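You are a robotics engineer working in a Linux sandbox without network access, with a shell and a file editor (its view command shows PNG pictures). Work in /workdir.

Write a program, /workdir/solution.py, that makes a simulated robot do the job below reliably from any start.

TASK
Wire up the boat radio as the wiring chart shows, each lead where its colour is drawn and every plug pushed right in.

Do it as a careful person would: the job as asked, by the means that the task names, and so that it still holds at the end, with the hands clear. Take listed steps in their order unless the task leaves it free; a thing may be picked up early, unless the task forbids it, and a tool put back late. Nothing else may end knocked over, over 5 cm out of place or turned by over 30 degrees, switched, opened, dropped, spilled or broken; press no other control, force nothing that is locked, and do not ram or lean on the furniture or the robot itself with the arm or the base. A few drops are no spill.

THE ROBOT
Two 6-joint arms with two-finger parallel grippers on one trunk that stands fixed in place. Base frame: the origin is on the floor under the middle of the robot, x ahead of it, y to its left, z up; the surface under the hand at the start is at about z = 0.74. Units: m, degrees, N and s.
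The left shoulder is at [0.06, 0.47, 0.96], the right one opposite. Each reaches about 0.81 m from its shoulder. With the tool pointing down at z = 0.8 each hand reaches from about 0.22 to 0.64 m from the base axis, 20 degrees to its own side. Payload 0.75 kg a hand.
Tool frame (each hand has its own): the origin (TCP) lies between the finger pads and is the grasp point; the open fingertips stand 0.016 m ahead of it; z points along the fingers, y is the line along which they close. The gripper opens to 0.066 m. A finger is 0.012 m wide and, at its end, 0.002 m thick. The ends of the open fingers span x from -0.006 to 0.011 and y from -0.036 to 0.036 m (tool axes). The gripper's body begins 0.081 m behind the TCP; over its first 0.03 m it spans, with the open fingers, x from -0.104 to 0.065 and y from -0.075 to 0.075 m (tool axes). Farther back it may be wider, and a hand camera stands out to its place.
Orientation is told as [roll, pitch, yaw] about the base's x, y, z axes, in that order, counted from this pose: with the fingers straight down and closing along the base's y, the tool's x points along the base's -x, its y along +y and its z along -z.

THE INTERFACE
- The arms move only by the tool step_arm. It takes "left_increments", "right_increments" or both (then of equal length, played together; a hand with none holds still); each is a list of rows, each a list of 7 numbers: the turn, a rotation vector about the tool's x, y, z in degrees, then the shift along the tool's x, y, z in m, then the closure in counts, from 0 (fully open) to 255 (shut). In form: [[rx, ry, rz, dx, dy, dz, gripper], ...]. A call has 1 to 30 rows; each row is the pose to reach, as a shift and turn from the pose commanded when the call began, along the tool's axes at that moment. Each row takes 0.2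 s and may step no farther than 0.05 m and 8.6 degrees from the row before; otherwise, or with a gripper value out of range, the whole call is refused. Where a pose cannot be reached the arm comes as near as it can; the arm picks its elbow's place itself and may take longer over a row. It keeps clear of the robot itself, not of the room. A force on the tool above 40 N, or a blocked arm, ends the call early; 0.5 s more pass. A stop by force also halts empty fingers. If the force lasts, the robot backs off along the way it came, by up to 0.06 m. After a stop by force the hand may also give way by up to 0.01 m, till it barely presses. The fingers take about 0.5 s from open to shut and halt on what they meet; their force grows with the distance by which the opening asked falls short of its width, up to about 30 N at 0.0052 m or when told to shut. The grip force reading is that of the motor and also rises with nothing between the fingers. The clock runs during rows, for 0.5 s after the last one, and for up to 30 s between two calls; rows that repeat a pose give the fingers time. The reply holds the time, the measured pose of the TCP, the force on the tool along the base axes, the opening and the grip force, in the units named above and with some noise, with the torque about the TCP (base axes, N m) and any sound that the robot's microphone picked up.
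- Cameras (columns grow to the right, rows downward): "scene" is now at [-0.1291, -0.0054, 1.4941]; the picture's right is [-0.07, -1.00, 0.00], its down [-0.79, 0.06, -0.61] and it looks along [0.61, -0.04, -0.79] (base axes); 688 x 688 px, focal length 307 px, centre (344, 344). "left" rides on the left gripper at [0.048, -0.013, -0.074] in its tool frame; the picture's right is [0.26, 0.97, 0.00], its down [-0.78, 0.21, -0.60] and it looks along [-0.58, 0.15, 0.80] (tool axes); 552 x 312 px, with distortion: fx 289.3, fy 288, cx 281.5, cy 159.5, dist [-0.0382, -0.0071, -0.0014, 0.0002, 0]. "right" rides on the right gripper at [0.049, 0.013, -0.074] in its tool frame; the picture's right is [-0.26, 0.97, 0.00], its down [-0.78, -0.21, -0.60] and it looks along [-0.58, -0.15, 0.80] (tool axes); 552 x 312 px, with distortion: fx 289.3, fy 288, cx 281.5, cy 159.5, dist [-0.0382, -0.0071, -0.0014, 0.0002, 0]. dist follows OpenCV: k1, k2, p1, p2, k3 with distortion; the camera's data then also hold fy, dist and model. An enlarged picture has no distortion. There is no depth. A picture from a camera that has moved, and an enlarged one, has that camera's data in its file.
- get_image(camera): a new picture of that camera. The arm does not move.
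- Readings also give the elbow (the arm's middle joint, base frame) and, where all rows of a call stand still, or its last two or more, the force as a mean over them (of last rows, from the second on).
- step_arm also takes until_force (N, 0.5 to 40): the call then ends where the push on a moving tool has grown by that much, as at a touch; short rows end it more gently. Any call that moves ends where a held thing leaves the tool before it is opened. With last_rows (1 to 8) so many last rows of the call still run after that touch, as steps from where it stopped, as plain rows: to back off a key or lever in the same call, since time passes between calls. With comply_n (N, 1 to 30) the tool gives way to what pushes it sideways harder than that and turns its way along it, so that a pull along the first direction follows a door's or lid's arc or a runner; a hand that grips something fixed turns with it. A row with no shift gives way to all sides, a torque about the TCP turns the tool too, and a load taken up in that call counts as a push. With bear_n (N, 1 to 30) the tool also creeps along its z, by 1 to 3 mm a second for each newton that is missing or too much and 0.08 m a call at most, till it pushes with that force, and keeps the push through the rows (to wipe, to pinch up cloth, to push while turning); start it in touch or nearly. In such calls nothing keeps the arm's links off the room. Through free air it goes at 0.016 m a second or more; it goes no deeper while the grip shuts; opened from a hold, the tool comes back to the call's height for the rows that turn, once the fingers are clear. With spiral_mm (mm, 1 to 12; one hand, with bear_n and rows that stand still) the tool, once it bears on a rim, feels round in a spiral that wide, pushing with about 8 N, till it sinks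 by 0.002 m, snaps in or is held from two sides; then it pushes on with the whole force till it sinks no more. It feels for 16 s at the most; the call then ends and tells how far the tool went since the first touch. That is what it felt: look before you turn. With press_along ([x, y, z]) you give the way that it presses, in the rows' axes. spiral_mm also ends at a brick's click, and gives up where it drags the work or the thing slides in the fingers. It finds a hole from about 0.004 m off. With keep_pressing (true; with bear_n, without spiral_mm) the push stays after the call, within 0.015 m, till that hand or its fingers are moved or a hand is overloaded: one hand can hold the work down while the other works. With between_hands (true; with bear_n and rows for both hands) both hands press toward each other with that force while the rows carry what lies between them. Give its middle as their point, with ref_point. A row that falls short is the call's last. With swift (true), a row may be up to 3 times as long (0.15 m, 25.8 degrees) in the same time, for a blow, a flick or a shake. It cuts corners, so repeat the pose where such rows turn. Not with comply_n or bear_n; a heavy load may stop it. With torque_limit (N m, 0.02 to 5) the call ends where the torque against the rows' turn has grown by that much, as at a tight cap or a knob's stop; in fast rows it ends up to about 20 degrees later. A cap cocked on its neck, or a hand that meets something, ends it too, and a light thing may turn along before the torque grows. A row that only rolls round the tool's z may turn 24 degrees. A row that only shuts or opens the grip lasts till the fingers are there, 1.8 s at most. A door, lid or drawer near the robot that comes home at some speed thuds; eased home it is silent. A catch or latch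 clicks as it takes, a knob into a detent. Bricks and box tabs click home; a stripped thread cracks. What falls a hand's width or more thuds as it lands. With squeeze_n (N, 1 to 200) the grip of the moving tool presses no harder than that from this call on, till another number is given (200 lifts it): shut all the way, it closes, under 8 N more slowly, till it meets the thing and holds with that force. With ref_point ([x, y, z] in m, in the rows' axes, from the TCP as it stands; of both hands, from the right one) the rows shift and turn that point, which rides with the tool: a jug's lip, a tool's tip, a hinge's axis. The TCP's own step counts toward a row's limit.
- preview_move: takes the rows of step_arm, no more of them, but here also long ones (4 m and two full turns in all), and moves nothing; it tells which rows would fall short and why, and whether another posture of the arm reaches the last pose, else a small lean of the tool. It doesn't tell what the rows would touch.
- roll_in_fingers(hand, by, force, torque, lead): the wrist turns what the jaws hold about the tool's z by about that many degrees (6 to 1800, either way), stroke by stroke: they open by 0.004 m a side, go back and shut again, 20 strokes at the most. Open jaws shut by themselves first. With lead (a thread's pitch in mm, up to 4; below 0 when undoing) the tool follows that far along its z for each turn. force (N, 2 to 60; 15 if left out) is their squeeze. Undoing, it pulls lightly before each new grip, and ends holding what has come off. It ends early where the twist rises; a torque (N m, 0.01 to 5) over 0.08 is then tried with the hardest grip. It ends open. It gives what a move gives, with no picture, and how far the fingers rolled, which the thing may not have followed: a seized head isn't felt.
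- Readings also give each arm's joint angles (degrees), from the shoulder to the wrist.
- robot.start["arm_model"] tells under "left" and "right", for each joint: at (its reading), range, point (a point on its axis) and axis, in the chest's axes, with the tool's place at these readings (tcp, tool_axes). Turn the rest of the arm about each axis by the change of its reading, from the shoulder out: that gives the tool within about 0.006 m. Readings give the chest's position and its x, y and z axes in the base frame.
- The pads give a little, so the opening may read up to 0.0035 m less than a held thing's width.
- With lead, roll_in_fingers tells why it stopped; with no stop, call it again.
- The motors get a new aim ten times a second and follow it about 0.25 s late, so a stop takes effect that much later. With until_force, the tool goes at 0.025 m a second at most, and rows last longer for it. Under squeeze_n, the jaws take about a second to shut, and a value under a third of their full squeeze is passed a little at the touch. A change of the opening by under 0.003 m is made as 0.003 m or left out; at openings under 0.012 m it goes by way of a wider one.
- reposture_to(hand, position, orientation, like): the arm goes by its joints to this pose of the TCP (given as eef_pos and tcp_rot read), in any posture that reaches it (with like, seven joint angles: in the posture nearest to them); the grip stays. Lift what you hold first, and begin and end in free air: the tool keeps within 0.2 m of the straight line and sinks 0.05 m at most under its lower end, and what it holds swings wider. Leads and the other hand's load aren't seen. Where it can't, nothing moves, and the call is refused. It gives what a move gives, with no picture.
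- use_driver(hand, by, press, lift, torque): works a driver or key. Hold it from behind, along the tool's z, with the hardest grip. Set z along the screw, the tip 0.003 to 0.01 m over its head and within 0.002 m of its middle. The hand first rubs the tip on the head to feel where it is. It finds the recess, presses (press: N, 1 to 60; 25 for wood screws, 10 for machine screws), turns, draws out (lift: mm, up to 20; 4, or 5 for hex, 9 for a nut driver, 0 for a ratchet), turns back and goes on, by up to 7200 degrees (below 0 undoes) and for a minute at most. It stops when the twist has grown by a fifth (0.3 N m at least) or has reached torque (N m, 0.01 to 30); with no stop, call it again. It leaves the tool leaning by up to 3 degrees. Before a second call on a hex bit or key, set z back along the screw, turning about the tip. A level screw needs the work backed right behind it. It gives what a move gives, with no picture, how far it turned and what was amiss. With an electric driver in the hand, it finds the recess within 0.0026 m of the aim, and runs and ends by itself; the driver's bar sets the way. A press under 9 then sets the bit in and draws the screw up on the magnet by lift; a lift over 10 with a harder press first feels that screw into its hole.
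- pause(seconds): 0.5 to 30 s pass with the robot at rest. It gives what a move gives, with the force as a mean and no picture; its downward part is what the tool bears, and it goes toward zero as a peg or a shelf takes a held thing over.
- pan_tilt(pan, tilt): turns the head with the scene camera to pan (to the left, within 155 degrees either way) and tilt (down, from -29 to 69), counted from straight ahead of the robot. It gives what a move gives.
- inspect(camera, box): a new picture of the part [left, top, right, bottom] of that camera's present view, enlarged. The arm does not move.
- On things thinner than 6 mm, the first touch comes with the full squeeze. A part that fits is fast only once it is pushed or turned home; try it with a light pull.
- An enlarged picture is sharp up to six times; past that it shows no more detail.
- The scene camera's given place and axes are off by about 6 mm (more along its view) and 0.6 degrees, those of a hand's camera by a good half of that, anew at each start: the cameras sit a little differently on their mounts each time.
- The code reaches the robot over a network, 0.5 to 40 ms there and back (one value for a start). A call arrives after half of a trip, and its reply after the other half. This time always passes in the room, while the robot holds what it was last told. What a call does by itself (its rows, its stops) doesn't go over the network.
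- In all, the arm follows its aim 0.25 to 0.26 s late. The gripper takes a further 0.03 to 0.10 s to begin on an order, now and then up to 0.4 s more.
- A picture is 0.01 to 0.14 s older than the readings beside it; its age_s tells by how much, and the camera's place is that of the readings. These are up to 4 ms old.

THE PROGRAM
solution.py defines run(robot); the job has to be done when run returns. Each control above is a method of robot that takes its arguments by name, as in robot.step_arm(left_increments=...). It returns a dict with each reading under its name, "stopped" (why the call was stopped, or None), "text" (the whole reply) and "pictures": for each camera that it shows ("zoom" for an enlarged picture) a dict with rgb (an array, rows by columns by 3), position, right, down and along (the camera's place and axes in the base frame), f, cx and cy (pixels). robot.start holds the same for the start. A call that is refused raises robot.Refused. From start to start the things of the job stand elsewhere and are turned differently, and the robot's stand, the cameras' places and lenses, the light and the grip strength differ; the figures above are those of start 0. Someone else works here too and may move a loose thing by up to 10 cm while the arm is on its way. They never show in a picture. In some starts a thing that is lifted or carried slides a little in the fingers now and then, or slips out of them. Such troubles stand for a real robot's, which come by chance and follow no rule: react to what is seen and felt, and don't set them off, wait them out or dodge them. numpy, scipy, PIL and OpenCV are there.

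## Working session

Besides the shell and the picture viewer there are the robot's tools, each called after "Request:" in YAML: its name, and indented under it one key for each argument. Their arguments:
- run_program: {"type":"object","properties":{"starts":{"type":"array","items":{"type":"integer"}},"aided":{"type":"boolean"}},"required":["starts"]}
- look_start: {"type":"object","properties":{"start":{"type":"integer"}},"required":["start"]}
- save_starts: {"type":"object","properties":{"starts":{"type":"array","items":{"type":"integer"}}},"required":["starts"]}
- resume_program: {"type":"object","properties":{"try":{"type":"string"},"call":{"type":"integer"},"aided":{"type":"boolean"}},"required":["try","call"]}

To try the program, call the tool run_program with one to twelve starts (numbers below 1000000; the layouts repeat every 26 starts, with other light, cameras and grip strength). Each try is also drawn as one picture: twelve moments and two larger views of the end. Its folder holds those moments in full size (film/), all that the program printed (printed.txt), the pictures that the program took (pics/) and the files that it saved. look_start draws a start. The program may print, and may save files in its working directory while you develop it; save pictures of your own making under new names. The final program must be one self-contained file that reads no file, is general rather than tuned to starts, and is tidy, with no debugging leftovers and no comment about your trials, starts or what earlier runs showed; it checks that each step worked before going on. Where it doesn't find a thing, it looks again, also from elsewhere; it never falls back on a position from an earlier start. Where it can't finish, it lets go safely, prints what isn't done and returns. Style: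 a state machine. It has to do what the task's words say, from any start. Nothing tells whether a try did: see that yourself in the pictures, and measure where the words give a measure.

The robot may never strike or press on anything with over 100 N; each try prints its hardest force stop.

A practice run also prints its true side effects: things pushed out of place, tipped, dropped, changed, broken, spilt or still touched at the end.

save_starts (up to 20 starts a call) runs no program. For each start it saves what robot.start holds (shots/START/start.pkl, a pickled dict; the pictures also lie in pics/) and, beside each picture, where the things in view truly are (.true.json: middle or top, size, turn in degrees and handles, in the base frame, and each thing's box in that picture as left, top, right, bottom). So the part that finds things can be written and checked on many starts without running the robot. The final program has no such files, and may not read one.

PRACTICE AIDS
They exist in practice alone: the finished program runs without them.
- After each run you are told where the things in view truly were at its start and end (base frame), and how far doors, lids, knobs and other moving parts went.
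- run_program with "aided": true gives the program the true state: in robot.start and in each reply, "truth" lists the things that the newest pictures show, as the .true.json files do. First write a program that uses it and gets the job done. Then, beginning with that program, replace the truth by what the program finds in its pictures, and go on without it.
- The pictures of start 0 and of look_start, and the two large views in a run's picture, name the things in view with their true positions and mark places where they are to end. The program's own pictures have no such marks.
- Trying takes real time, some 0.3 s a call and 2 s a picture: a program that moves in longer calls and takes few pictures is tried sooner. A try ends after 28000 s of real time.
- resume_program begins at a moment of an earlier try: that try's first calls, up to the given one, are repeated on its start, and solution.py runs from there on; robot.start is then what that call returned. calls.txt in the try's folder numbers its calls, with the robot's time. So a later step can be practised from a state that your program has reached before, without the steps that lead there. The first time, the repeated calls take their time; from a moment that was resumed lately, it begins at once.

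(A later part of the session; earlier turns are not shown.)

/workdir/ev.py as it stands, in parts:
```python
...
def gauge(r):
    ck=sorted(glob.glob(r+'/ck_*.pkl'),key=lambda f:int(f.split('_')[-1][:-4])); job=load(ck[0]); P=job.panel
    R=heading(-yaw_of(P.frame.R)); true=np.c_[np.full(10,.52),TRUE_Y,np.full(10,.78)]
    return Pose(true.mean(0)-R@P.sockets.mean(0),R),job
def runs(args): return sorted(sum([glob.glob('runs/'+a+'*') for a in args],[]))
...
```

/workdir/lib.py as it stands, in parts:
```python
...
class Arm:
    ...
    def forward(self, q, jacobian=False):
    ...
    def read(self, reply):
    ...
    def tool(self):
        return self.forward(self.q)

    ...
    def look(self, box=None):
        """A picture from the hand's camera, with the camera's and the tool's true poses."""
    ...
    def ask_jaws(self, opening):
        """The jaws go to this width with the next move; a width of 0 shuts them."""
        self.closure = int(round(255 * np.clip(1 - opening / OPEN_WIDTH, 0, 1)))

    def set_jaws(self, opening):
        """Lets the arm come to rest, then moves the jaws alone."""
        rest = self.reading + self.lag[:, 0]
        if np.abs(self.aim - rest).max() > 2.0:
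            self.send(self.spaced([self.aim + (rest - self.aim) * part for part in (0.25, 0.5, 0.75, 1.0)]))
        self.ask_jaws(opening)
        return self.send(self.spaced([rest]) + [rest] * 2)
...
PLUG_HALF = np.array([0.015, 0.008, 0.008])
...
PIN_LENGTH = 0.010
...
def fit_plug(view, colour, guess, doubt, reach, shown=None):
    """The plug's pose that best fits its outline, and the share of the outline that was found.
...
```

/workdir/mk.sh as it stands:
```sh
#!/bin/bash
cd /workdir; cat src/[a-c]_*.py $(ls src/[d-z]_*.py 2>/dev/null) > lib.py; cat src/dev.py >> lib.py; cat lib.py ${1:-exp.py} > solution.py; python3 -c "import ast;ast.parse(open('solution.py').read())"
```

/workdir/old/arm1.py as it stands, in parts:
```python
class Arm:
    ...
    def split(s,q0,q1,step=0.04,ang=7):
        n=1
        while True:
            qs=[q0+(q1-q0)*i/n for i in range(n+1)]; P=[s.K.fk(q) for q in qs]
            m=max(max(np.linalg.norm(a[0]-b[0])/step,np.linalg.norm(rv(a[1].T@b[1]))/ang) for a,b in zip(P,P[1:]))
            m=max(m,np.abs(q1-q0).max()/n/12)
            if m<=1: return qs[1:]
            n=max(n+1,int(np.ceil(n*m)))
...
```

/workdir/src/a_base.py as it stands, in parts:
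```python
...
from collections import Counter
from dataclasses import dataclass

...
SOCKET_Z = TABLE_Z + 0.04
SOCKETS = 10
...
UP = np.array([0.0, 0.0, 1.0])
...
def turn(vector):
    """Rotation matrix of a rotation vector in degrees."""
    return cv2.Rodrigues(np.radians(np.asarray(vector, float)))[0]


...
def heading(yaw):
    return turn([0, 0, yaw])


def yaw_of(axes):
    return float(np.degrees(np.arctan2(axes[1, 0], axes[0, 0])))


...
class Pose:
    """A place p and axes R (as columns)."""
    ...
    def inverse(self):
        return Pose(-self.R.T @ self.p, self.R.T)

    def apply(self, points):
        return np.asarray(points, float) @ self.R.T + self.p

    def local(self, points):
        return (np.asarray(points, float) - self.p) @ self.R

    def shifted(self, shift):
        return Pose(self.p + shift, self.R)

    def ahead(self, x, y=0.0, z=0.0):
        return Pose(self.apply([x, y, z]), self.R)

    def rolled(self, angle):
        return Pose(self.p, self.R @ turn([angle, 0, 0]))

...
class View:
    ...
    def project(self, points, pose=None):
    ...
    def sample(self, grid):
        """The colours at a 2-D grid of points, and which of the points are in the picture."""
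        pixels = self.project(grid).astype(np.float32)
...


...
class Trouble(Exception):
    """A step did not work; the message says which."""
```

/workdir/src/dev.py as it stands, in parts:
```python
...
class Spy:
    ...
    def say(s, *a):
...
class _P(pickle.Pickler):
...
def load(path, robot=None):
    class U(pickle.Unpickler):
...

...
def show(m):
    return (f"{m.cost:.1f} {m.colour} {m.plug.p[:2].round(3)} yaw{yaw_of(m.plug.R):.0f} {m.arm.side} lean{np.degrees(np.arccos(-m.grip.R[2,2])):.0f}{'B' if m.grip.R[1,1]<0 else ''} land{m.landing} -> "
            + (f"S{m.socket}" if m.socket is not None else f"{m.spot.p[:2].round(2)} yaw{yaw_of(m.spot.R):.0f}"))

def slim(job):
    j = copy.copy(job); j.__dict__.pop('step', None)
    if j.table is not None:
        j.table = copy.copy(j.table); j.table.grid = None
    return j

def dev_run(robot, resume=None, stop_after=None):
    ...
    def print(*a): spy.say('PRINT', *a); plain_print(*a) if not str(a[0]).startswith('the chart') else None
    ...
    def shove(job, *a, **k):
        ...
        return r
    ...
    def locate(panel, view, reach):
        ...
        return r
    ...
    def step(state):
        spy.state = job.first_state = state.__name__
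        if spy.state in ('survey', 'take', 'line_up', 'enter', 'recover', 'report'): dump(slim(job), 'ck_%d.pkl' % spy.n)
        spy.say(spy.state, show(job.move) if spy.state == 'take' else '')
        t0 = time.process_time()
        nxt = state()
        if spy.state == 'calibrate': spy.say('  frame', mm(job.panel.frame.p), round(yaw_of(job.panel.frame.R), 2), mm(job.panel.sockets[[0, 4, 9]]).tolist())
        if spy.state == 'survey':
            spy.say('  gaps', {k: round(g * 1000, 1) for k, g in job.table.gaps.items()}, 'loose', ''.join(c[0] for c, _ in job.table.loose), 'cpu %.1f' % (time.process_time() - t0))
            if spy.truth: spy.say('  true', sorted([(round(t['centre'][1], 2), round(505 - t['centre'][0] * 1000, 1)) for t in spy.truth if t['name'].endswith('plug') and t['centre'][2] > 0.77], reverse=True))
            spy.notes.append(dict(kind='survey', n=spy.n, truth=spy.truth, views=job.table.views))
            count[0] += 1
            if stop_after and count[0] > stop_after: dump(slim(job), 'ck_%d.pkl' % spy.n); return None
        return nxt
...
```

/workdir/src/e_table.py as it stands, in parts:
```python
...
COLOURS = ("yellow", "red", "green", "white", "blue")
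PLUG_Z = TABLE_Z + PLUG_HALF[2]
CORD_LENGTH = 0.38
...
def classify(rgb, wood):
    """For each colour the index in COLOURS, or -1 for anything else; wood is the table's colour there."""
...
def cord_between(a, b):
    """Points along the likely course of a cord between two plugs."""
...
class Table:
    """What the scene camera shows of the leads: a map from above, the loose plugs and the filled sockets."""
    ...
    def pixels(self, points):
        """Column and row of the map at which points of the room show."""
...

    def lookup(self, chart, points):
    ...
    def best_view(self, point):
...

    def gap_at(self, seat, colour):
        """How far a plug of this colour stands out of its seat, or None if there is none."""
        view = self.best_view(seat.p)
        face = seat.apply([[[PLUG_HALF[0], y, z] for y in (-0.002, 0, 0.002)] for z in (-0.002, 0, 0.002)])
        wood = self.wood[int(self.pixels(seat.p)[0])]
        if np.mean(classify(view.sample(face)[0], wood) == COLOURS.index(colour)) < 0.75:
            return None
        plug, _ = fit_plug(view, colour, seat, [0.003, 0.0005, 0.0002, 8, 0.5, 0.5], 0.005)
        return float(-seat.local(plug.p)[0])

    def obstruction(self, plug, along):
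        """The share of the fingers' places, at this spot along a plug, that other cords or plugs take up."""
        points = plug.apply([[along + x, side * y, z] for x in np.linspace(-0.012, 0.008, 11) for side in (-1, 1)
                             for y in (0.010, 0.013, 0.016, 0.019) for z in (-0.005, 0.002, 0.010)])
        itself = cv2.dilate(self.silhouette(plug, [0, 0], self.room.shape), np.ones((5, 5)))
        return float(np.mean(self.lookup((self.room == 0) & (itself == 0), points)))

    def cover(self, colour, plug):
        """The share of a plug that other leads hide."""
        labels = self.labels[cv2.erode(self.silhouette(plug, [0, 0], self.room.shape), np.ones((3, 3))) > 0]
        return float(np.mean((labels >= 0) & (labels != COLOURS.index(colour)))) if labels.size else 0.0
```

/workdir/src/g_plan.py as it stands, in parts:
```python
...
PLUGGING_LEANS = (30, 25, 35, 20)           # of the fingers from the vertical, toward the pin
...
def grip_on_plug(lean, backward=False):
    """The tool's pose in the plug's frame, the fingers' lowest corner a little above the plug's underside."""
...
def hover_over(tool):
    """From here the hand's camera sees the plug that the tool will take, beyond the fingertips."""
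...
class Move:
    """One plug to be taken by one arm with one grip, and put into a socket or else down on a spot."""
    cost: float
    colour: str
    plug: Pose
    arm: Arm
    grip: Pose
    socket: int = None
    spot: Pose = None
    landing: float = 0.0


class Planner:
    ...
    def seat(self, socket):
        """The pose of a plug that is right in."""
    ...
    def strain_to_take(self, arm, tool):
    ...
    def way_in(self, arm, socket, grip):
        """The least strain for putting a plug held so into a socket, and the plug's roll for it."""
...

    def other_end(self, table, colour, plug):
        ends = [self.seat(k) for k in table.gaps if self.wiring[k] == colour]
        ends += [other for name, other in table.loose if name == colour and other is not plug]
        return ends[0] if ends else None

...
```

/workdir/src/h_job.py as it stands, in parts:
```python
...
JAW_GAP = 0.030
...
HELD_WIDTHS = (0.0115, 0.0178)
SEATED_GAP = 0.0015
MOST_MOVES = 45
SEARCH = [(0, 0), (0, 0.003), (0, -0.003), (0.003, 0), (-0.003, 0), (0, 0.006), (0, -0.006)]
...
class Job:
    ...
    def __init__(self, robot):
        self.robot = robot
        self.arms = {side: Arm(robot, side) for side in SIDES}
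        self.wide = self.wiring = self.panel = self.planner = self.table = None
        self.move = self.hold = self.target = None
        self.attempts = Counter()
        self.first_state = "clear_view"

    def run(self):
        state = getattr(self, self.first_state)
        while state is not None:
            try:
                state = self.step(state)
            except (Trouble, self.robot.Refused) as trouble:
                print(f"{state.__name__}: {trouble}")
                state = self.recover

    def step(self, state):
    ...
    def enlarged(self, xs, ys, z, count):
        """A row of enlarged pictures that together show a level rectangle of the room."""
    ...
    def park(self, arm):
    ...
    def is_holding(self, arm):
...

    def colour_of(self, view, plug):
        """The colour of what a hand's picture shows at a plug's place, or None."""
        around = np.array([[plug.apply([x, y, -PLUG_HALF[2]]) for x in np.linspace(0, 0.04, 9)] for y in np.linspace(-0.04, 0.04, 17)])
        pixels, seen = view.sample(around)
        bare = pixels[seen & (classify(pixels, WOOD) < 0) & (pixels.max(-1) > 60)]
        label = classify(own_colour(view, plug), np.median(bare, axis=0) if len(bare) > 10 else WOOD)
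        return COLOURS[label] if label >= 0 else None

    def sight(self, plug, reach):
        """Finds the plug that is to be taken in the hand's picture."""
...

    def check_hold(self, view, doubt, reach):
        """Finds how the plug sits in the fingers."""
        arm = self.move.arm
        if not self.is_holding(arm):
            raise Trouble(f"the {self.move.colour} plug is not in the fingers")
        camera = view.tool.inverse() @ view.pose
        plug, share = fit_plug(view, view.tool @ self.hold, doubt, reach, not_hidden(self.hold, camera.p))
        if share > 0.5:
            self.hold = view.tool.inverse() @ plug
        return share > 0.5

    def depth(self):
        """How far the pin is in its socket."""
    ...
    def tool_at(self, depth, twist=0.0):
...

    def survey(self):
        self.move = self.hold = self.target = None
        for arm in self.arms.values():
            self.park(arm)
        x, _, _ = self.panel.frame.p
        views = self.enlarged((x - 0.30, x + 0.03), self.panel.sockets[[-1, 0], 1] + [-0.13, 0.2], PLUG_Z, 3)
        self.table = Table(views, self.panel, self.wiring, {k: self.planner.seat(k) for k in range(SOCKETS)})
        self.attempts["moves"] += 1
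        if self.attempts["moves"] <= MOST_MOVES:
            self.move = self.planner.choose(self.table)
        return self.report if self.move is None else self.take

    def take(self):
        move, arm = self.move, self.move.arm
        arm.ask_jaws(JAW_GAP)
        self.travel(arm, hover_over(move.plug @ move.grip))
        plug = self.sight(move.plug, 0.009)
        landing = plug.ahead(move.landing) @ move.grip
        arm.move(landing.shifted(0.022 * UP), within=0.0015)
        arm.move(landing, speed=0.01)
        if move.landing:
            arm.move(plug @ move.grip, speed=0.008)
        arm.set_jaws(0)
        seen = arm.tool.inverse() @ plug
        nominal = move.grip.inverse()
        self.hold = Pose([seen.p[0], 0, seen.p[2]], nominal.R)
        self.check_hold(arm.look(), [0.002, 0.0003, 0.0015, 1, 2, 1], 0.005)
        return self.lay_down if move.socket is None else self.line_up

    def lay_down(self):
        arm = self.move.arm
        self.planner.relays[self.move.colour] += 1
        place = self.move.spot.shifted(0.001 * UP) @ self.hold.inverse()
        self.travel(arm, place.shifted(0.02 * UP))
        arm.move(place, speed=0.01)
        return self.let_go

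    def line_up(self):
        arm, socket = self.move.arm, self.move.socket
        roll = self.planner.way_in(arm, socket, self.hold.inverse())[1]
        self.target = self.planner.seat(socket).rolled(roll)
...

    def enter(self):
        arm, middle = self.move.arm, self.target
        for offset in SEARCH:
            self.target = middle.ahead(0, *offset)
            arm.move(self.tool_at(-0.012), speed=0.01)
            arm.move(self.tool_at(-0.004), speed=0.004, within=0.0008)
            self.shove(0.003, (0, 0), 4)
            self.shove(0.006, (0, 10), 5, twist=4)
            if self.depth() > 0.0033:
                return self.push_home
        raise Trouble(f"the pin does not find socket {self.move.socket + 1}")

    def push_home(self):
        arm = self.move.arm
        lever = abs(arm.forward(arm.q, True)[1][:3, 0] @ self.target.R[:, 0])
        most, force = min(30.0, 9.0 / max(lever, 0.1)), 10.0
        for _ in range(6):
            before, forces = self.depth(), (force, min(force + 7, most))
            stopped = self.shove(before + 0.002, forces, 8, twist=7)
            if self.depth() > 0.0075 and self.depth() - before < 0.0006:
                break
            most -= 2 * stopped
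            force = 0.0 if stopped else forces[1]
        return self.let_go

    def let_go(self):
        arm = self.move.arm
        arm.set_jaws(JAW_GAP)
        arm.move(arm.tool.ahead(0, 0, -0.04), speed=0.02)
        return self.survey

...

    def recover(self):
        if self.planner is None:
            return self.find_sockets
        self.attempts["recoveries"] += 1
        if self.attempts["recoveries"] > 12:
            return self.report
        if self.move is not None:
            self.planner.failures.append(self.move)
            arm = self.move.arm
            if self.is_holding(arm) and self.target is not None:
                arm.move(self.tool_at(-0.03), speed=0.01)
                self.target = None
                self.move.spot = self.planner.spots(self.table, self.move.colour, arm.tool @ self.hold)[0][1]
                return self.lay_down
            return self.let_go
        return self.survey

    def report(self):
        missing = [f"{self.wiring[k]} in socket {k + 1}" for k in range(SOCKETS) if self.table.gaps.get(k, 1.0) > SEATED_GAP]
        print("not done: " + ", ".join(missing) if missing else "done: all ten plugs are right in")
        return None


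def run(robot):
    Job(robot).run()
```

View /workdir/v/m.png

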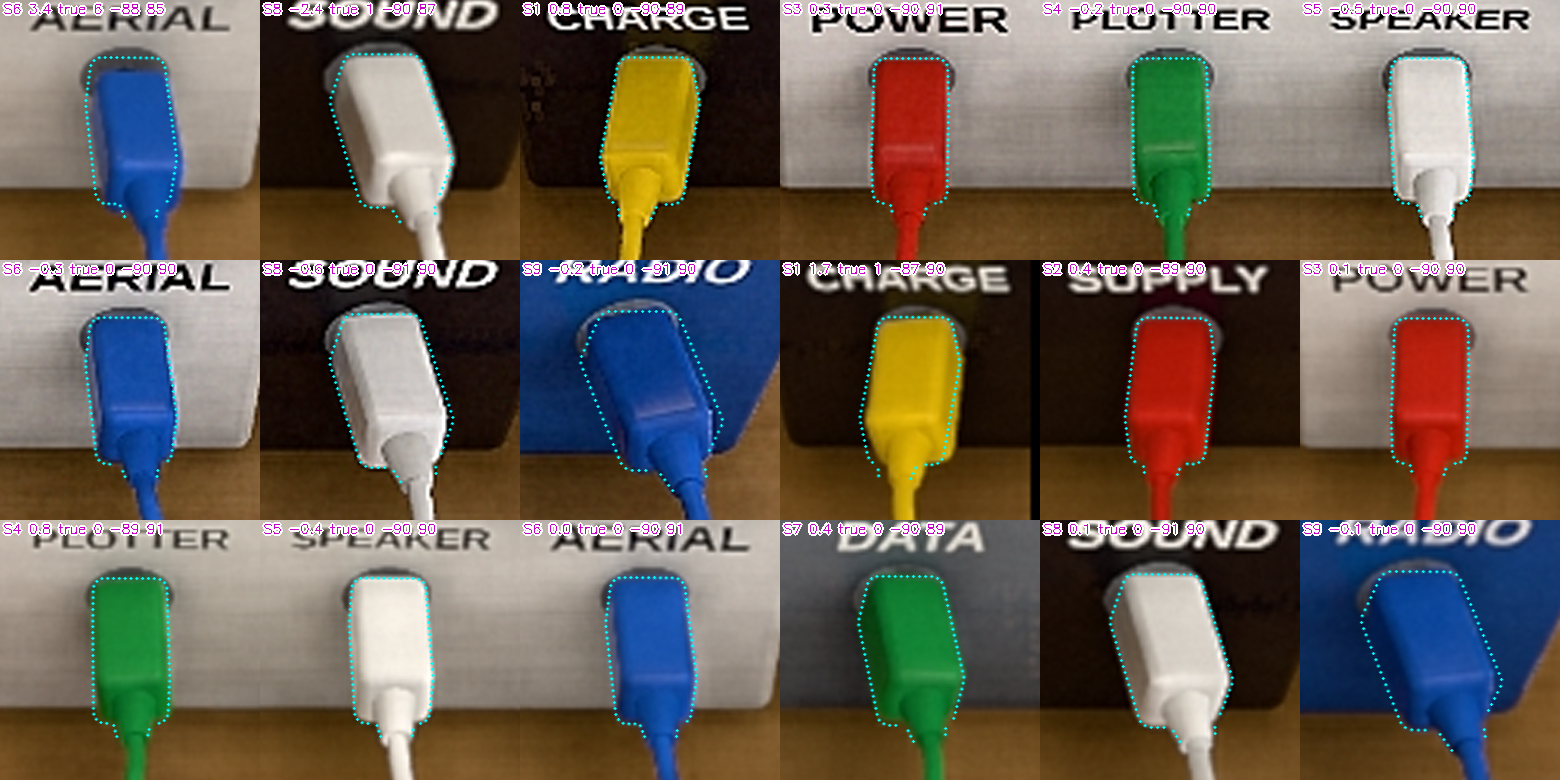

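```bash
cd /workdir && python3 - <<'EOF'
s=open('src/e_table.py').read()
a=s.index('    def gap_at'); b=s.index('    def obstruction')
s=s[:a]+'''    def gap_at(self, seat, colour):
        """How far a plug of this colour looks to be out of its seat at either end, or None if there is none."""
        view = self.best_view(seat.p)
        face = seat.apply([[[PLUG_HALF[0], y, z] for y in (-0.002, 0, 0.002)] for z in (-0.002, 0, 0.002)])
        wood = self.wood[int(self.pixels(seat.p)[0])]
        if np.mean(classify(view.sample(face)[0], wood) == COLOURS.index(colour)) < 0.75:
            return None
        plug, _ = fit_plug(view, colour, seat, [0.003, 0.0005, 0.0004, 8, 1.5, 1.5], 0.005)
        home, out, seen = (view.project(pose.apply([[0.015, 0, 0.008], [-0.015, 0, 0]]))
                           for pose in (seat, seat.ahead(-0.001), plug))
        return max(0.001 * ((seen - home) * (out - home)).sum(1) / ((out - home) ** 2).sum(1), key=abs)

    def lying_on(self, colour):
        """The colours of the leads that cross over this one and so cut it in two on the map."""
        count, parts, stats, _ = cv2.connectedComponentsWithStats((self.labels == COLOURS.index(colour)).astype(np.uint8))
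        beside = sum((cv2.distanceTransform((parts != k).astype(np.uint8), cv2.DIST_L2, 3) < 13).astype(int)
                     for k in range(1, count) if stats[k, cv2.CC_STAT_AREA] > 80)
        between = self.labels[np.broadcast_to(beside, self.labels.shape) > 1]
        return {name for k, name in enumerate(COLOURS) if name != colour and np.sum(between == k) > 25}

'''+s[b:]
open('src/e_table.py','w').write(s)

s=open('src/g_plan.py').read()
a=s.index('    def other_end')
s=s[:a]+'''    def sockets_of(self, colour):
        return [k for k in range(SOCKETS) if self.wiring[k] == colour]

    def other_end(self, table, colour, plug):
        ends = [self.seat(k) for k in self.sockets_of(colour) if k in table.gaps]
        ends += [other for name, other in table.loose if name == colour and other is not plug]
        return ends[0] if ends else None

    @staticmethod
    def buried(table, colour, a, b):
        """For each loose plug of the other leads, how surely a cord between two plugs would come to lie on it."""
        course = cord_between(a, b or a.ahead(-0.1))[:, :2]
        return np.array([0.0 if name == colour else
                         np.clip((0.04 - np.linalg.norm(course - loose.p[:2], axis=1).min()) / 0.025, 0, 1)
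                         for name, loose in table.loose])

    def dragging(self, table, colour, plug, goal):
        """The cost of pulling the lead's other plug along; infinite if that one is plugged in."""
        other = self.other_end(table, colour, plug)
        excess = 0.0 if other is None else np.linalg.norm(other.p - goal.p) - (CORD_LENGTH - 0.03)
        if excess <= 0:
            return 0.0
        return np.inf if other.p[2] > PLUG_Z + 0.02 else excess * 8

    def access(self, table, colour, plug):
        """The cost of getting the fingers round a plug, and where along it they best come down."""
        taken = {along: table.obstruction(plug, along) for along in (0.0, -0.008, 0.008, -0.016, 0.016, -0.024, 0.024)
                 if self.panel.frame.local(plug.apply([along, 0, 0]))[0] < -0.02}
        landing = min(taken, key=lambda along: taken[along] + abs(along) * 2.5, default=0.0)
        cost = 8 * taken.get(0.0, 0.0) + 12 * taken.get(landing, 0.0) + 12 * table.cover(colour, plug)
        return cost, landing

    def setbacks(self, move):
        """A cost for each earlier failure of much the same move."""
        return sum(1.0 + 2.0 * (np.allclose(old.grip.R, move.grip.R) and old.arm is move.arm) for old in self.failures
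                   if old.colour == move.colour and np.linalg.norm(old.plug.p - move.plug.p) < 0.02)

    def tangling(self, table, colour, plug, socket):
        """The cost of the cord's course once a plug is in a socket, and how surely it buries each loose plug."""
        other, (left, right) = self.other_end(table, colour, plug), self.sockets_of(colour)
        buried = self.buried(table, colour, self.seat(socket), other)
        if left in table.gaps or right in table.gaps or other is None:
            return 7 * buried.sum(), buried
        at_last = self.buried(table, colour, self.seat(left), self.seat(right))
        crossed = (plug.p[1] > other.p[1]) != (socket == left)
        span = np.linalg.norm(self.seat(left).p - self.seat(right).p)
        return 0.5 + 5 * buried.sum() + 4 * at_last.sum() + crossed * (0.8 + 6 * span), np.maximum(buried, at_last)

    def choose(self, table):
        """The best next move, or None if there is none."""
        open_sockets = [k for k in range(SOCKETS) if k not in table.gaps]
        ways_in = {(arm, k, lean): self.way_in(arm, k, grip_on_plug(lean))[0] + abs(lean - 30) / 25
                   for arm in self.arms.values() for k in open_sockets for lean in PLUGGING_LEANS}
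        unfinished = {colour for colour, _ in table.loose}
        pinned = {colour: 2.0 * len(table.lying_on(colour) & unfinished) for colour in unfinished}
        moves, stuck, in_the_way = [], [], np.zeros(len(table.loose))
        for colour, plug in table.loose:
            access, landing = self.access(table, colour, plug)
            count = len(moves)
            for (arm, k, lean), strain in ways_in.items():
                if self.wiring[k] == colour and np.isfinite(strain):
                    grip = grip_on_plug(lean)
                    strain += self.strain_to_take(arm, plug @ grip) + self.dragging(table, colour, plug, self.seat(k))
                    if np.isfinite(strain):
                        tangling, buried = self.tangling(table, colour, plug, k)
                        in_the_way = np.maximum(in_the_way, buried * (access < 2))
                        travel = np.linalg.norm(self.seat(k).p - plug.p)
                        moves.append(Move(access + pinned[colour] + strain + travel + tangling, colour, plug, arm, grip,
                                          socket=k, landing=landing))
                        moves[-1].cost += self.setbacks(moves[-1])
            stuck.append(len(moves) == count)
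        stuck_leads = {colour for colour in unfinished if all(move.colour != colour for move in moves)}
        for (colour, plug), no_way, blocking in zip(table.loose, stuck, in_the_way):
            base = 1.0 if colour in stuck_leads else 2.5 if no_way or blocking > 0.3 else 6.0
            base += pinned[colour] + 1.5 * max(0, self.relays[colour] - 1)
            if base < min((move.cost for move in moves), default=np.inf):
                moves += self.relay(table, colour, plug, ways_in, base)
        return min(moves, key=lambda move: move.cost, default=None)

    def spots(self, table, colour, plug):
        """Places on the table for a plug to wait at, turned as its cord will turn it; with costs, the cheapest first."""
        waiting = {name for name, _ in table.loose} - {colour}
        courses = [cord_between(*map(self.seat, self.sockets_of(name)))[:, :2] for name in waiting]
        other = self.other_end(table, colour, plug) or plug
        sockets = [self.seat(k).p for k in self.sockets_of(colour) if k not in table.gaps] or [plug.p]
        socket = max(sockets, key=lambda place: place[1] * np.sign(plug.p[1] - other.p[1]))
        bend = other.apply([-0.15, 0, 0])
        first, last = self.panel.frame.local(self.panel.sockets[[0, -1]])[:, 1]
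        found = []
        for x, y in itertools.product(np.arange(-0.22, -0.07, 0.02), np.arange(last - 0.08, first + 0.12, 0.025)):
            place = self.panel.frame.apply([x, y, PLUG_Z - SOCKET_Z])
            away = (place - bend)[:2]
            spot = Pose(place, heading(0.85 * np.degrees(np.arctan2(away[1], away[0]))))
            room = table.lookup(table.room, spot.apply([[-0.015, 0, 0], [0, 0, 0], [0.015, 0, 0], [0.03, 0, 0]])).min()
            nearest_cord = min((np.linalg.norm(course - place[:2], axis=1).min() for course in courses), default=1.0)
            found.append((2 * np.clip((0.045 - nearest_cord) / 0.03, 0, 1) + 5 * np.clip((0.035 - room) / 0.03, 0, 1)
                          + 3 * np.clip((0.14 - np.linalg.norm(away)) / 0.08, 0, 1) + 20 * max(0.0, -0.18 - x)
                          + np.linalg.norm(place - plug.p) + 3 * np.linalg.norm(place - socket)
                          + self.dragging(table, colour, plug, spot), spot))
        return sorted(found, key=lambda pair: pair[0])

    def way_down(self, arm, spot, grip):
        """The least strain for laying a plug held so on a spot, and the plug's pose for it."""
        poses = [(abs(yaw) / 70, Pose(spot.p, heading(yaw) @ spot.R)) for yaw in (0, -30, 30, -60, 60)]
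        return min(((cost + self.strain(arm, pose @ grip), pose) for cost, pose in poses), key=lambda pair: pair[0])

    def relay(self, table, colour, plug, ways_in, base):
        """The best move that puts a plug down where an arm can take it into a socket (a list of one or none)."""
        access, landing = self.access(table, colour, plug)
        grips = ([(grip_on_plug(lean), abs(lean - 20) / 40) for lean in (40, 30, 20, 10, 0)]
                 + [(grip_on_plug(lean, True), 0.8) for lean in (25, 10, 0)])
        takes = [Move(self.strain_to_take(arm, plug @ grip) + extra, colour, plug, arm, grip, landing=landing)
                 for arm in self.arms.values() for grip, extra in grips]
        for take in takes:
            take.cost += self.setbacks(take)
        takes = sorted((take for take in takes if np.isfinite(take.cost)), key=lambda take: take.cost)
        onward = {}
        for (arm, k, lean), strain in ways_in.items():
            if self.wiring[k] == colour and strain < onward.get((arm, lean), np.inf):
                onward[arm, lean] = strain
        best, best_cost = [], 14.0 + sum(take.cost for take in takes[:1])
        for cost, spot in self.spots(table, colour, plug) if takes else []:
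            if cost + takes[0].cost > best_cost:
                break
            cost += 3 * (np.linalg.norm(spot.p - plug.p) < 0.05)
            cost += 4 * self.buried(table, colour, spot, self.other_end(table, colour, plug)).sum()
            cost += min((self.strain_to_take(arm, spot @ grip_on_plug(lean)) + strain
                         for (arm, lean), strain in onward.items() if cost + strain < best_cost), default=np.inf)
            for take in takes:
                if cost + take.cost < best_cost:
                    strain, laid = self.way_down(take.arm, spot, take.grip)
                    if cost + take.cost + strain < best_cost:
                        best_cost = cost + take.cost + strain
                        best = [replace(take, cost=base + access + 0.4 * best_cost, spot=laid)]
        return best

    def reseat(self, socket, gap):
        """The move that takes hold of a plug in its socket to push it home, or None."""
        plug = self.seat(socket).ahead(-max(gap, 0.0))
        moves = [Move(self.strain_to_take(arm, plug @ grip_on_plug(lean)) + abs(lean - 30) / 25 - arm.sign * plug.p[1],
                      self.wiring[socket], plug, arm, grip_on_plug(lean), socket=socket, in_socket=True)
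                 for arm in self.arms.values() for lean in (10, 15, 20, 25, 30, 35, 40, 45)]
        return min((move for move in moves if np.isfinite(move.cost)), key=lambda move: move.cost, default=None)
'''
s=s.replace("    landing: float = 0.0\n","    landing: float = 0.0\n    in_socket: bool = False\n")
open('src/g_plan.py','w').write(s)
s=open('src/a_base.py').read()
s=s.replace("from dataclasses import dataclass","from dataclasses import dataclass, replace")
open('src/a_base.py','w').write(s)

s=open('src/h_job.py').read()
a=s.index('    def colour_of'); b=s.index('    def check_hold')
s=s[:a]+'''    def sight(self):
        """Finds the plug that is to be taken in the hand's picture; it may lie on a cord or sit in its socket."""
        move, view = self.move, self.move.arm.look()
        if move.in_socket:
            plug, share = fit_plug(view, move.colour, move.plug, [0.001, 0.002, 0.001, 8, 1, 1.5], 0.005)
            return Pose(plug.p, move.plug.R) if share > 0.4 else move.plug
        plug, share = fit_plug(view, move.colour, move.plug, [0.004, 0.004, 0.0003, 0.5, 1, 8], 0.009)
        plug = Pose([*plug.p[:2], PLUG_Z], heading(yaw_of(plug.R)))
        if share < 0.75:
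            ray = move.plug.p - self.table.eye
            for rise in (0.003, 0.007):
                guess = move.plug.shifted(ray * rise / ray[2])
                raised, better = fit_plug(view, move.colour, guess, [0.002, 0.002, 0.002, 10, 10, 8], 0.008)
                if better > share + 0.1 and raised.p[2] > PLUG_Z + 0.001:
                    plug, share = raised, better
        if share < 0.4:
            raise Trouble(f"the {move.colour} plug is not where it was")
        return plug

'''+s[b:]
s=s.replace("fit_plug(view, view.tool @ self.hold,","fit_plug(view, self.move.colour, view.tool @ self.hold,")
a=s.index('    def survey'); b=s.index('    def enter')
s=s[:a]+'''    def survey(self):
        pushed = self.move.socket if self.move is not None and self.move.in_socket else None
        self.move = self.hold = self.target = None
        for arm in self.arms.values():
            self.park(arm)
        x = self.panel.frame.p[0]
        views = self.enlarged((x - 0.30, x + 0.03), self.panel.sockets[[-1, 0], 1] + [-0.13, 0.2], PLUG_Z, 3)
        self.table = Table(views, self.panel, self.wiring, {k: self.planner.seat(k) for k in range(SOCKETS)})
        for k, gap in self.table.gaps.items():
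            if abs(gap) < (LARGEST_GAP if k == pushed else 0.0 if k in self.seated else SEATED_GAP):
                self.seated[k] = gap
        self.attempts["moves"] += 1
        return self.choose if self.attempts["moves"] <= MOST_MOVES else self.report

    def choose(self):
        doubtful = [k for k, gap in self.table.gaps.items()
                    if abs(gap - self.seated.get(k, np.inf)) > SEATED_GAP / 2 and self.attempts["reseat", k] < 3]
        urgent = [k for k in doubtful if abs(self.table.gaps[k]) > LARGEST_GAP]
        self.move = None if urgent else self.planner.choose(self.table)
        for k in urgent or doubtful:
            if self.move is None:
                self.attempts["reseat", k] += 1
                self.move = self.planner.reseat(k, self.table.gaps[k])
        return self.report if self.move is None else self.take

    def take(self):
        move, arm = self.move, self.move.arm
        arm.ask_jaws(JAW_GAP)
        self.travel(arm, hover_over(move.plug @ move.grip))
        plug = self.sight()
        level = Pose(plug.p, heading(yaw_of(plug.R)))
        landing = level.ahead(move.landing) @ move.grip
        arm.move(landing.shifted(0.022 * UP), within=0.0015)
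        arm.move(landing, speed=0.01)
        if move.landing:
            arm.move(level @ move.grip, speed=0.008)
        arm.set_jaws(0)
        pitch = turn([0, -np.degrees(np.arcsin(plug.R[2, 0])), 0])
        self.hold = Pose(arm.tool.local(plug.p) * [1, 0, 1], move.grip.R.T @ pitch)
        if not self.check_hold([0.002, 0.0003, 0.0015, 1, 3, 1], 0.005):
            self.check_hold([0.006, 0.0003, 0.003, 1, 8, 1], 0.012)
        if move.in_socket:
            self.target = Pose((arm.tool @ self.hold).p, move.plug.R).ahead(max(self.table.gaps[move.socket], 0.0))
            return self.push_home
        return self.lay_down if move.socket is None else self.line_up

    def lay_down(self):
        arm = self.move.arm
        self.planner.relays[self.move.colour] += 1
        place = self.move.spot.shifted(0.001 * UP) @ self.hold.inverse()
        self.travel(arm, place.shifted(0.02 * UP))
        arm.move(place, speed=0.01)
        return self.let_go

    def line_up(self):
        arm, socket = self.move.arm, self.move.socket
        roll = self.planner.way_in(arm, socket, self.hold.inverse())[1]
        self.target = self.planner.seat(socket).rolled(roll)
        self.travel(arm, self.tool_at(-0.08).shifted(0.02 * UP))
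        if not (self.check_hold([0.002, 0.0003, 0.002, 1, 6, 1], 0.006)
                or self.check_hold([0.006, 0.0003, 0.006, 1, 15, 1], 0.014)):
            raise Trouble(f"it is not clear how the {self.move.colour} plug sits in the fingers")
        strain, roll = self.planner.way_in(arm, socket, self.hold.inverse())
        slid = self.move.grip @ self.hold
        if np.isinf(strain) or abs(slid.p[0]) > 0.008 or slid.p[2] < -0.006 or abs(slid.R[2, 0]) > 0.35:
            raise Trouble(f"the {self.move.colour} plug sits badly in the fingers")
        self.target = self.planner.seat(socket).rolled(roll)
        arm.move(self.tool_at(-0.03))
        view = arm.look()
        self.check_hold([0.001, 0.0002, 0.001, 0.5, 2.5, 0.5], 0.004, view)
        reckoned = view.pose
        if self.panel.locate(view, 0.008)[0]:
            self.target = Pose((reckoned @ view.pose.inverse()).apply(self.target.p), self.target.R)
        return self.enter

'''+s[b:]
s=s.replace('''    def check_hold(self, view, doubt, reach):
        """Finds how the plug sits in the fingers."""
        arm = self.move.arm
        if not self.is_holding(arm):
            raise Trouble(f"the {self.move.colour} plug is not in the fingers")
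''','''    def check_hold(self, doubt, reach, view=None):
        """Finds how the plug sits in the fingers; tells whether the picture showed it surely."""
        arm = self.move.arm
        if not self.is_holding(arm):
            raise Trouble(f"the {self.move.colour} plug is not in the fingers (they are {arm.width:.4f} m apart)")
        view = view or arm.look()
''').replace("if share > 0.5:\n            self.hold","if share > 0.6:\n            self.hold").replace("return share > 0.5\n","return share > 0.6\n")
a=s.index('    def push_home'); b=s.index('    def let_go')
s=s[:a]+'''    def push_home(self):
        """Pushes harder, step by step, until the plug goes no farther or the fingers slide along it."""
        arm = self.move.arm
        lever = abs(arm.forward(arm.q, True)[1][:3, 0] @ self.target.R[:, 0])
        most, force = min(28.0, 9.0 / max(lever, 0.1)), 10.0
        for _ in range(5):
            before, forces = self.depth(), (force, min(force + 6, most))
            balked = self.shove(before + 0.002, forces, 8, twist=7)
            stalled = force > 10 and self.depth() > 0.008 and self.depth() - before < 0.0008
            if balked or stalled or self.depth() > PIN_LENGTH + 0.0035:
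                break
            force = forces[1]
        return self.let_go

'''+s[b:]
a=s.index('    def recover'); b=s.index('def run(robot)')
s=s[:a]+'''    def recover(self):
        """Empties the hand after a step that failed, so that the table can be looked at afresh."""
        if self.planner is None:
            return self.find_sockets
        if self.move is None:
            return self.survey
        self.planner.failures.append(self.move)
        if not self.is_holding(self.move.arm) or self.hold is None or self.move.in_socket:
            return self.let_go
        if self.target is not None and self.depth() > 0.006:
            return self.let_go
        return self.lower if self.move.spot is not None else self.put_back

    def put_back(self):
        move, arm = self.move, self.move.arm
        if self.target is not None and self.depth() > -0.02:
            arm.move(self.tool_at(-0.03), speed=0.01)
        self.target, move.spot = None, move.plug
        for _, spot in self.planner.spots(self.table, move.colour, move.plug):
            strain, laid = self.planner.way_down(arm, spot, self.hold.inverse())
            if strain < 2:
                move.spot = laid
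                break
        return self.lay_down

    def lower(self):
        """Sets the plug down where it is."""
        arm, hold, self.hold = self.move.arm, self.hold, None
        arm.move(arm.tool.shifted((PLUG_Z + 0.004 - (arm.tool @ hold).p[2]) * UP), speed=0.015)
        return self.let_go

    def report(self):
        gaps = self.table.gaps if self.table else {}
        missing = [f"{self.wiring[k]} in socket {k + 1}" for k in range(SOCKETS) if abs(gaps.get(k, 1.0)) > LARGEST_GAP]
        print("not done: " + ", ".join(missing) if missing else "done: all ten plugs are right in")
        return None


'''+s[b:]
s=s.replace("SEATED_GAP = 0.0015\nMOST_MOVES = 45","SEATED_GAP, LARGEST_GAP = 0.0014, 0.0025\nMOST_MOVES, MOST_TROUBLES = 45, 60")
s=s.replace("        self.attempts = Counter()\n","        self.attempts, self.seated = Counter(), {}\n")
s=s.replace("                state = self.recover\n","                self.attempts[\"troubles\"] += 1\n                state = self.recover if self.attempts[\"troubles\"] <= MOST_TROUBLES else self.report\n")
open('src/h_job.py','w').write(s)
s=open('src/dev.py').read()
s=s.replace("""('survey', 'take', 'line_up', 'enter', 'recover', 'report')""","""('survey', 'choose', 'take', 'line_up', 'enter', 'recover', 'report')""")
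s=s.replace("if spy.state in ('survey', 'choose', 'take',","if spy.state in ('survey', 'choose',")
s=s.replace("""(f"S{m.socket}" if""","""(f"S{m.socket}{' RESEAT' * m.in_socket}" if""")
s=s.replace("spy.say('  true', sorted([(round(t['centre'][1], 2), round(505 - t['centre'][0] * 1000, 1)) for t in spy.truth if t['name'].endswith('plug') and t['centre'][2] > 0.77], reverse=True))",
 "spy.say('  true', ' '.join('%s%.0f%s' % (t['name'][0], 505 - t['centre'][0] * 1000, '' if abs(t['tilt'] - 90) < 2 and abs(t['yaw'] + 90) < 2 else '(%.0f,%.0f)' % (t['yaw'] + 90, t['tilt'] - 90)) for t in sorted(spy.truth, key=lambda t: -t['centre'][1]) if t['name'].endswith('plug') and t['centre'][2] > 0.77))")
s=s.replace("{k: round(g * 1000, 1) for k, g in job.table.gaps.items()}","' '.join('%d:%.1f' % (k, g * 1000) for k, g in job.table.gaps.items())")
s=s.replace("        if spy.state == 'calibrate'","        if spy.state == 'choose' and time.process_time() - t0 > 6: spy.say('  SLOW choose %.1f' % (time.process_time() - t0))\n        if spy.state == 'calibrate'")
s=s.replace("    if j.table is not None:\n        j.table = copy.copy(j.table); j.table.grid = None\n","")
open('src/dev.py','w').write(s)
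EOF
cat > br.sh <<'EOF'
#!/bin/bash
# brief trace of runs
cd /workdir; for r in runs/$1*; do echo "== $r"; awk '/ take /{printf "\n%s %s ", $1, substr($0, index($0,"take")+5)} /shove/&&!/shove 0 N/{s=$0; sub(/.*at \[ */,"",s); split(s,a," "); printf "%s,", a[1]} /PRINT/&&!/chart shows/{printf " !!%s", substr($0,index($0,"PRINT")+6,70)} /STOP/{printf " STOP(%s)", substr($0,index($0,"):")+3,48)} /SOUND|SLOW|Error/{printf " %s", $0} /  gaps/{g=substr($0,13)} /  true/{t=substr($0,19); if (t ~ /[a-z][1-9]|\(/ && t!=lt) printf " T:%s", t; lt=t} END{print "\n" g "\n" t}' $r/trace.txt | sed 's/  */ /g; s/land0.0 //'; done
EOF
chmod +x br.sh; ./mk.sh; cat > t13.py <<'EOF'
from ev import *
for r in runs(sys.argv[1:]):
    G,job=gauge(r); log,notes=load(r+'/log.pkl'); print(r); W=job.wiring
    for n in [n for n in notes if n['kind']=='survey'][::2]:
        T=Table(n['views'],job.panel,W,{k:job.planner.seat(k) for k in range(10)}); t=time.time(); m=job.planner.choose(T)
        print(n['n'],' '.join('%d:%.1f'%(k,g*1000) for k,g in T.gaps.items()),{c[0]:''.join(x[0] for x in T.lying_on(c)) for c in COLOURS if T.lying_on(c)},show(m) if m else None,'%.1fs'%(time.time()-t))
EOF
python3 t13.py 020
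```

```text
runs/020_start0
50  {'b': 'wy'} 0.6 red [0.442 0.047] yaw-31 left lean30 land0.0 -> S2 0.5s
115 3:-0.2 8:-1.8 {'b': 'wy'} 0.2 red [ 0.392 -0.036] yaw-11 left lean30 land0.0 -> S2 0.4s
133 3:-0.3 8:-1.8 {'b': 'wy'} 0.2 red [ 0.392 -0.036] yaw-11 left lean30 land0.0 -> S2 0.4s
185 3:0.4 4:-0.5 8:-1.8 {'r': 'g', 'b': 'wy'} 2.6 red [ 0.398 -0.048] yaw-19 left lean30 land0.0 -> S2 1.0s
236 3:0.3 4:-0.5 6:-0.6 8:-1.7 {'r': 'g'} 1.6 yellow [ 0.478 -0.207] yaw12 right lean40 land0.0 -> [0.34 0.15] yaw59 0.8s
284 1:0.9 3:0.3 4:-0.6 6:-0.6 8:-1.9 {'r': 'g'} 0.4 yellow [0.335 0.121] yaw-138 left lean30 land0.0 -> S0 0.2s
325 1:0.9 3:0.3 4:-0.6 6:-0.3 8:-1.7 9:-1.3 {'r': 'g', 'w': 'b'} 0.4 yellow [0.335 0.121] yaw-138 left lean30 land0.0 -> S0 0.2s
368 1:0.8 3:0.4 4:-0.6 5:-0.6 6:-0.6 8:-1.4 9:-1.2 {'r': 'g', 'w': 'b'} 0.4 yellow [0.335 0.121] yaw-138 left lean30 land0.0 -> S0 0.2s
386 1:0.9 3:0.3 4:-0.6 5:-0.6 6:-0.3 8:-1.2 9:-1.2 {'r': 'g', 'w': 'b'} 0.4 yellow [0.335 0.121] yaw-138 left lean30 land0.0 -> S0 0.2s
404 1:0.9 3:0.4 4:-0.5 5:-0.5 6:-0.3 8:-1.4 9:-1.2 {'r': 'g', 'w': 'b'} 0.4 yellow [0.335 0.121] yaw-138 left lean30 land0.0 -> S0 0.2s
runs/020_start2
42  {'y': 'b', 'g': 'r', 'b': 'y'} 2.6 red [0.399 0.092] yaw21 left lean20 land0.0 -> [0.44 0.05] yaw-16 1.0s
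105 2:0.4 6:-0.5 {'y': 'b', 'g': 'r', 'b': 'y'} 3.2 white [ 0.37  -0.309] yaw-4 right lean30 land0.0 -> [ 0.36 -0.48] yaw-25 0.6s
168 2:-0.5 6:-0.4 8:-0.6 9:-0.8 {'g': 'r', 'w': 'b', 'b': 'y'} 0.4 white [ 0.366 -0.408] yaw-28 right lean30 land0.0 -> S5 0.3s
221 2:-0.3 5:-0.4 6:-0.8 8:0.2 9:-0.7 {'y': 'w', 'g': 'r', 'w': 'b', 'b': 'y'} 0.8 red [0.362 0.181] yaw22 left lean30 land-0.016 -> S3 0.3s
282 2:0.5 3:-0.4 4:-1.2 5:-0.4 6:-0.6 8:-0.4 9:-0.8 {'y': 'w', 'r': 'g', 'w': 'b', 'b': 'y'} 3.1 yellow [ 0.458 -0.188] yaw-1 right lean40 land0.0 -> [0.42 0.12] yaw40 0.5s
335 1:1.5 2:0.5 3:-0.7 4:0.9 5:-0.4 6:-0.4 8:-0.9 9:-0.7 {'y': 'w', 'r': 'y', 'g': 'y', 'w': 'b', 'b': 'wy'} 6.0 green [0.418 0.   ] yaw12 right lean30 land-0.024 -> S7 0.1s
353 1:1.6 2:0.5 3:-0.8 4:0.6 5:-0.4 6:-0.3 8:-0.4 9:-0.7 {'y': 'w', 'r': 'y', 'g': 'y', 'w': 'b', 'b': 'wy'} 6.0 green [0.418 0.   ] yaw12 right lean30 land-0.024 -> S7 0.1s
377 1:1.7 2:0.6 3:-0.5 4:0.8 5:-0.4 6:-0.3 8:-0.7 9:-0.7 {'y': 'w', 'r': 'y', 'g': 'y', 'w': 'b', 'b': 'wy'} 7.2 green [0.445 0.015] yaw35 right lean30 land0.0 -> S7 0.2s
395 1:1.7 2:0.5 3:-0.6 4:0.8 5:-0.4 6:-0.2 8:-0.8 9:-0.7 {'y': 'w', 'r': 'y', 'g': 'y', 'w': 'b', 'b': 'wy'} 7.1 green [0.445 0.015] yaw35 right lean30 land0.0 -> S7 0.1s
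437 1:2.1 2:0.5 3:-0.6 4:0.8 5:-0.4 6:-0.2 7:-0.9 8:-0.8 9:-0.7 {'w': 'bg', 'b': 'g'} 0.4 yellow [ 0.384 -0.078] yaw-46 left lean30 land0.0 -> S0 0.1s
```

```bash
cd /workdir && ls && wc -l src/*.py && cat mk.sh && cat exp.py && cat br.sh && ls runs | tail -20
```

```text
blobs
br.sh
dv.py
ev.py
exp.py
lib.py
maps.py
mk.sh
mont.py
mp.py
old
pics
runs
shots
solution.py
src
start0
t1.py
t10.py
t11.py
t12.py
t13.py
t2.py
t3.py
t4.py
t5.py
t6.py
t7.py
t8.py
t9.py
v
  141 src/a_base.py
  297 src/b_arm.py
  187 src/c_panel.py
  161 src/d_plug.py
  116 src/dev.py
  133 src/e_table.py
   45 src/f_chart.py
  217 src/g_plan.py
  330 src/h_job.py
 1627 total
#!/bin/bash
cd /workdir; cat src/[a-c]_*.py $(ls src/[d-z]_*.py 2>/dev/null) > lib.py; cat src/dev.py >> lib.py; cat lib.py ${1:-exp.py} > solution.py; python3 -c "import ast;ast.parse(open('solution.py').read())"
def run(robot): dev_run(robot, stop_after=18)
#!/bin/bash
# brief trace of runs
cd /workdir; for r in runs/$1*; do echo "== $r"; awk '/ take /{printf "\n%s %s ", $1, substr($0, index($0,"take")+5)} /shove/&&!/shove 0 N/{s=$0; sub(/.*at \[ */,"",s); split(s,a," "); printf "%s,", a[1]} /PRINT/&&!/chart shows/{printf " !!%s", substr($0,index($0,"PRINT")+6,70)} /STOP/{printf " STOP(%s)", substr($0,index($0,"):")+3,48)} /SOUND|SLOW|Error/{printf " %s", $0} /  gaps/{g=substr($0,13)} /  true/{t=substr($0,19); if (t ~ /[a-z][1-9]|\(/ && t!=lt) printf " T:%s", t; lt=t} END{print "\n" g "\n" t}' $r/trace.txt | sed 's/  */ /g; s/land0.0 //'; done
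008_start0
009_start1
010_start0
010_start1
010_start3
010_start7
011_start0
011_start2
011_start4
011_start5
012_start2
013_start2
014_start2
015_start2
016_start5
017_start2
018_start2
019_start2
020_start0
020_start2
```

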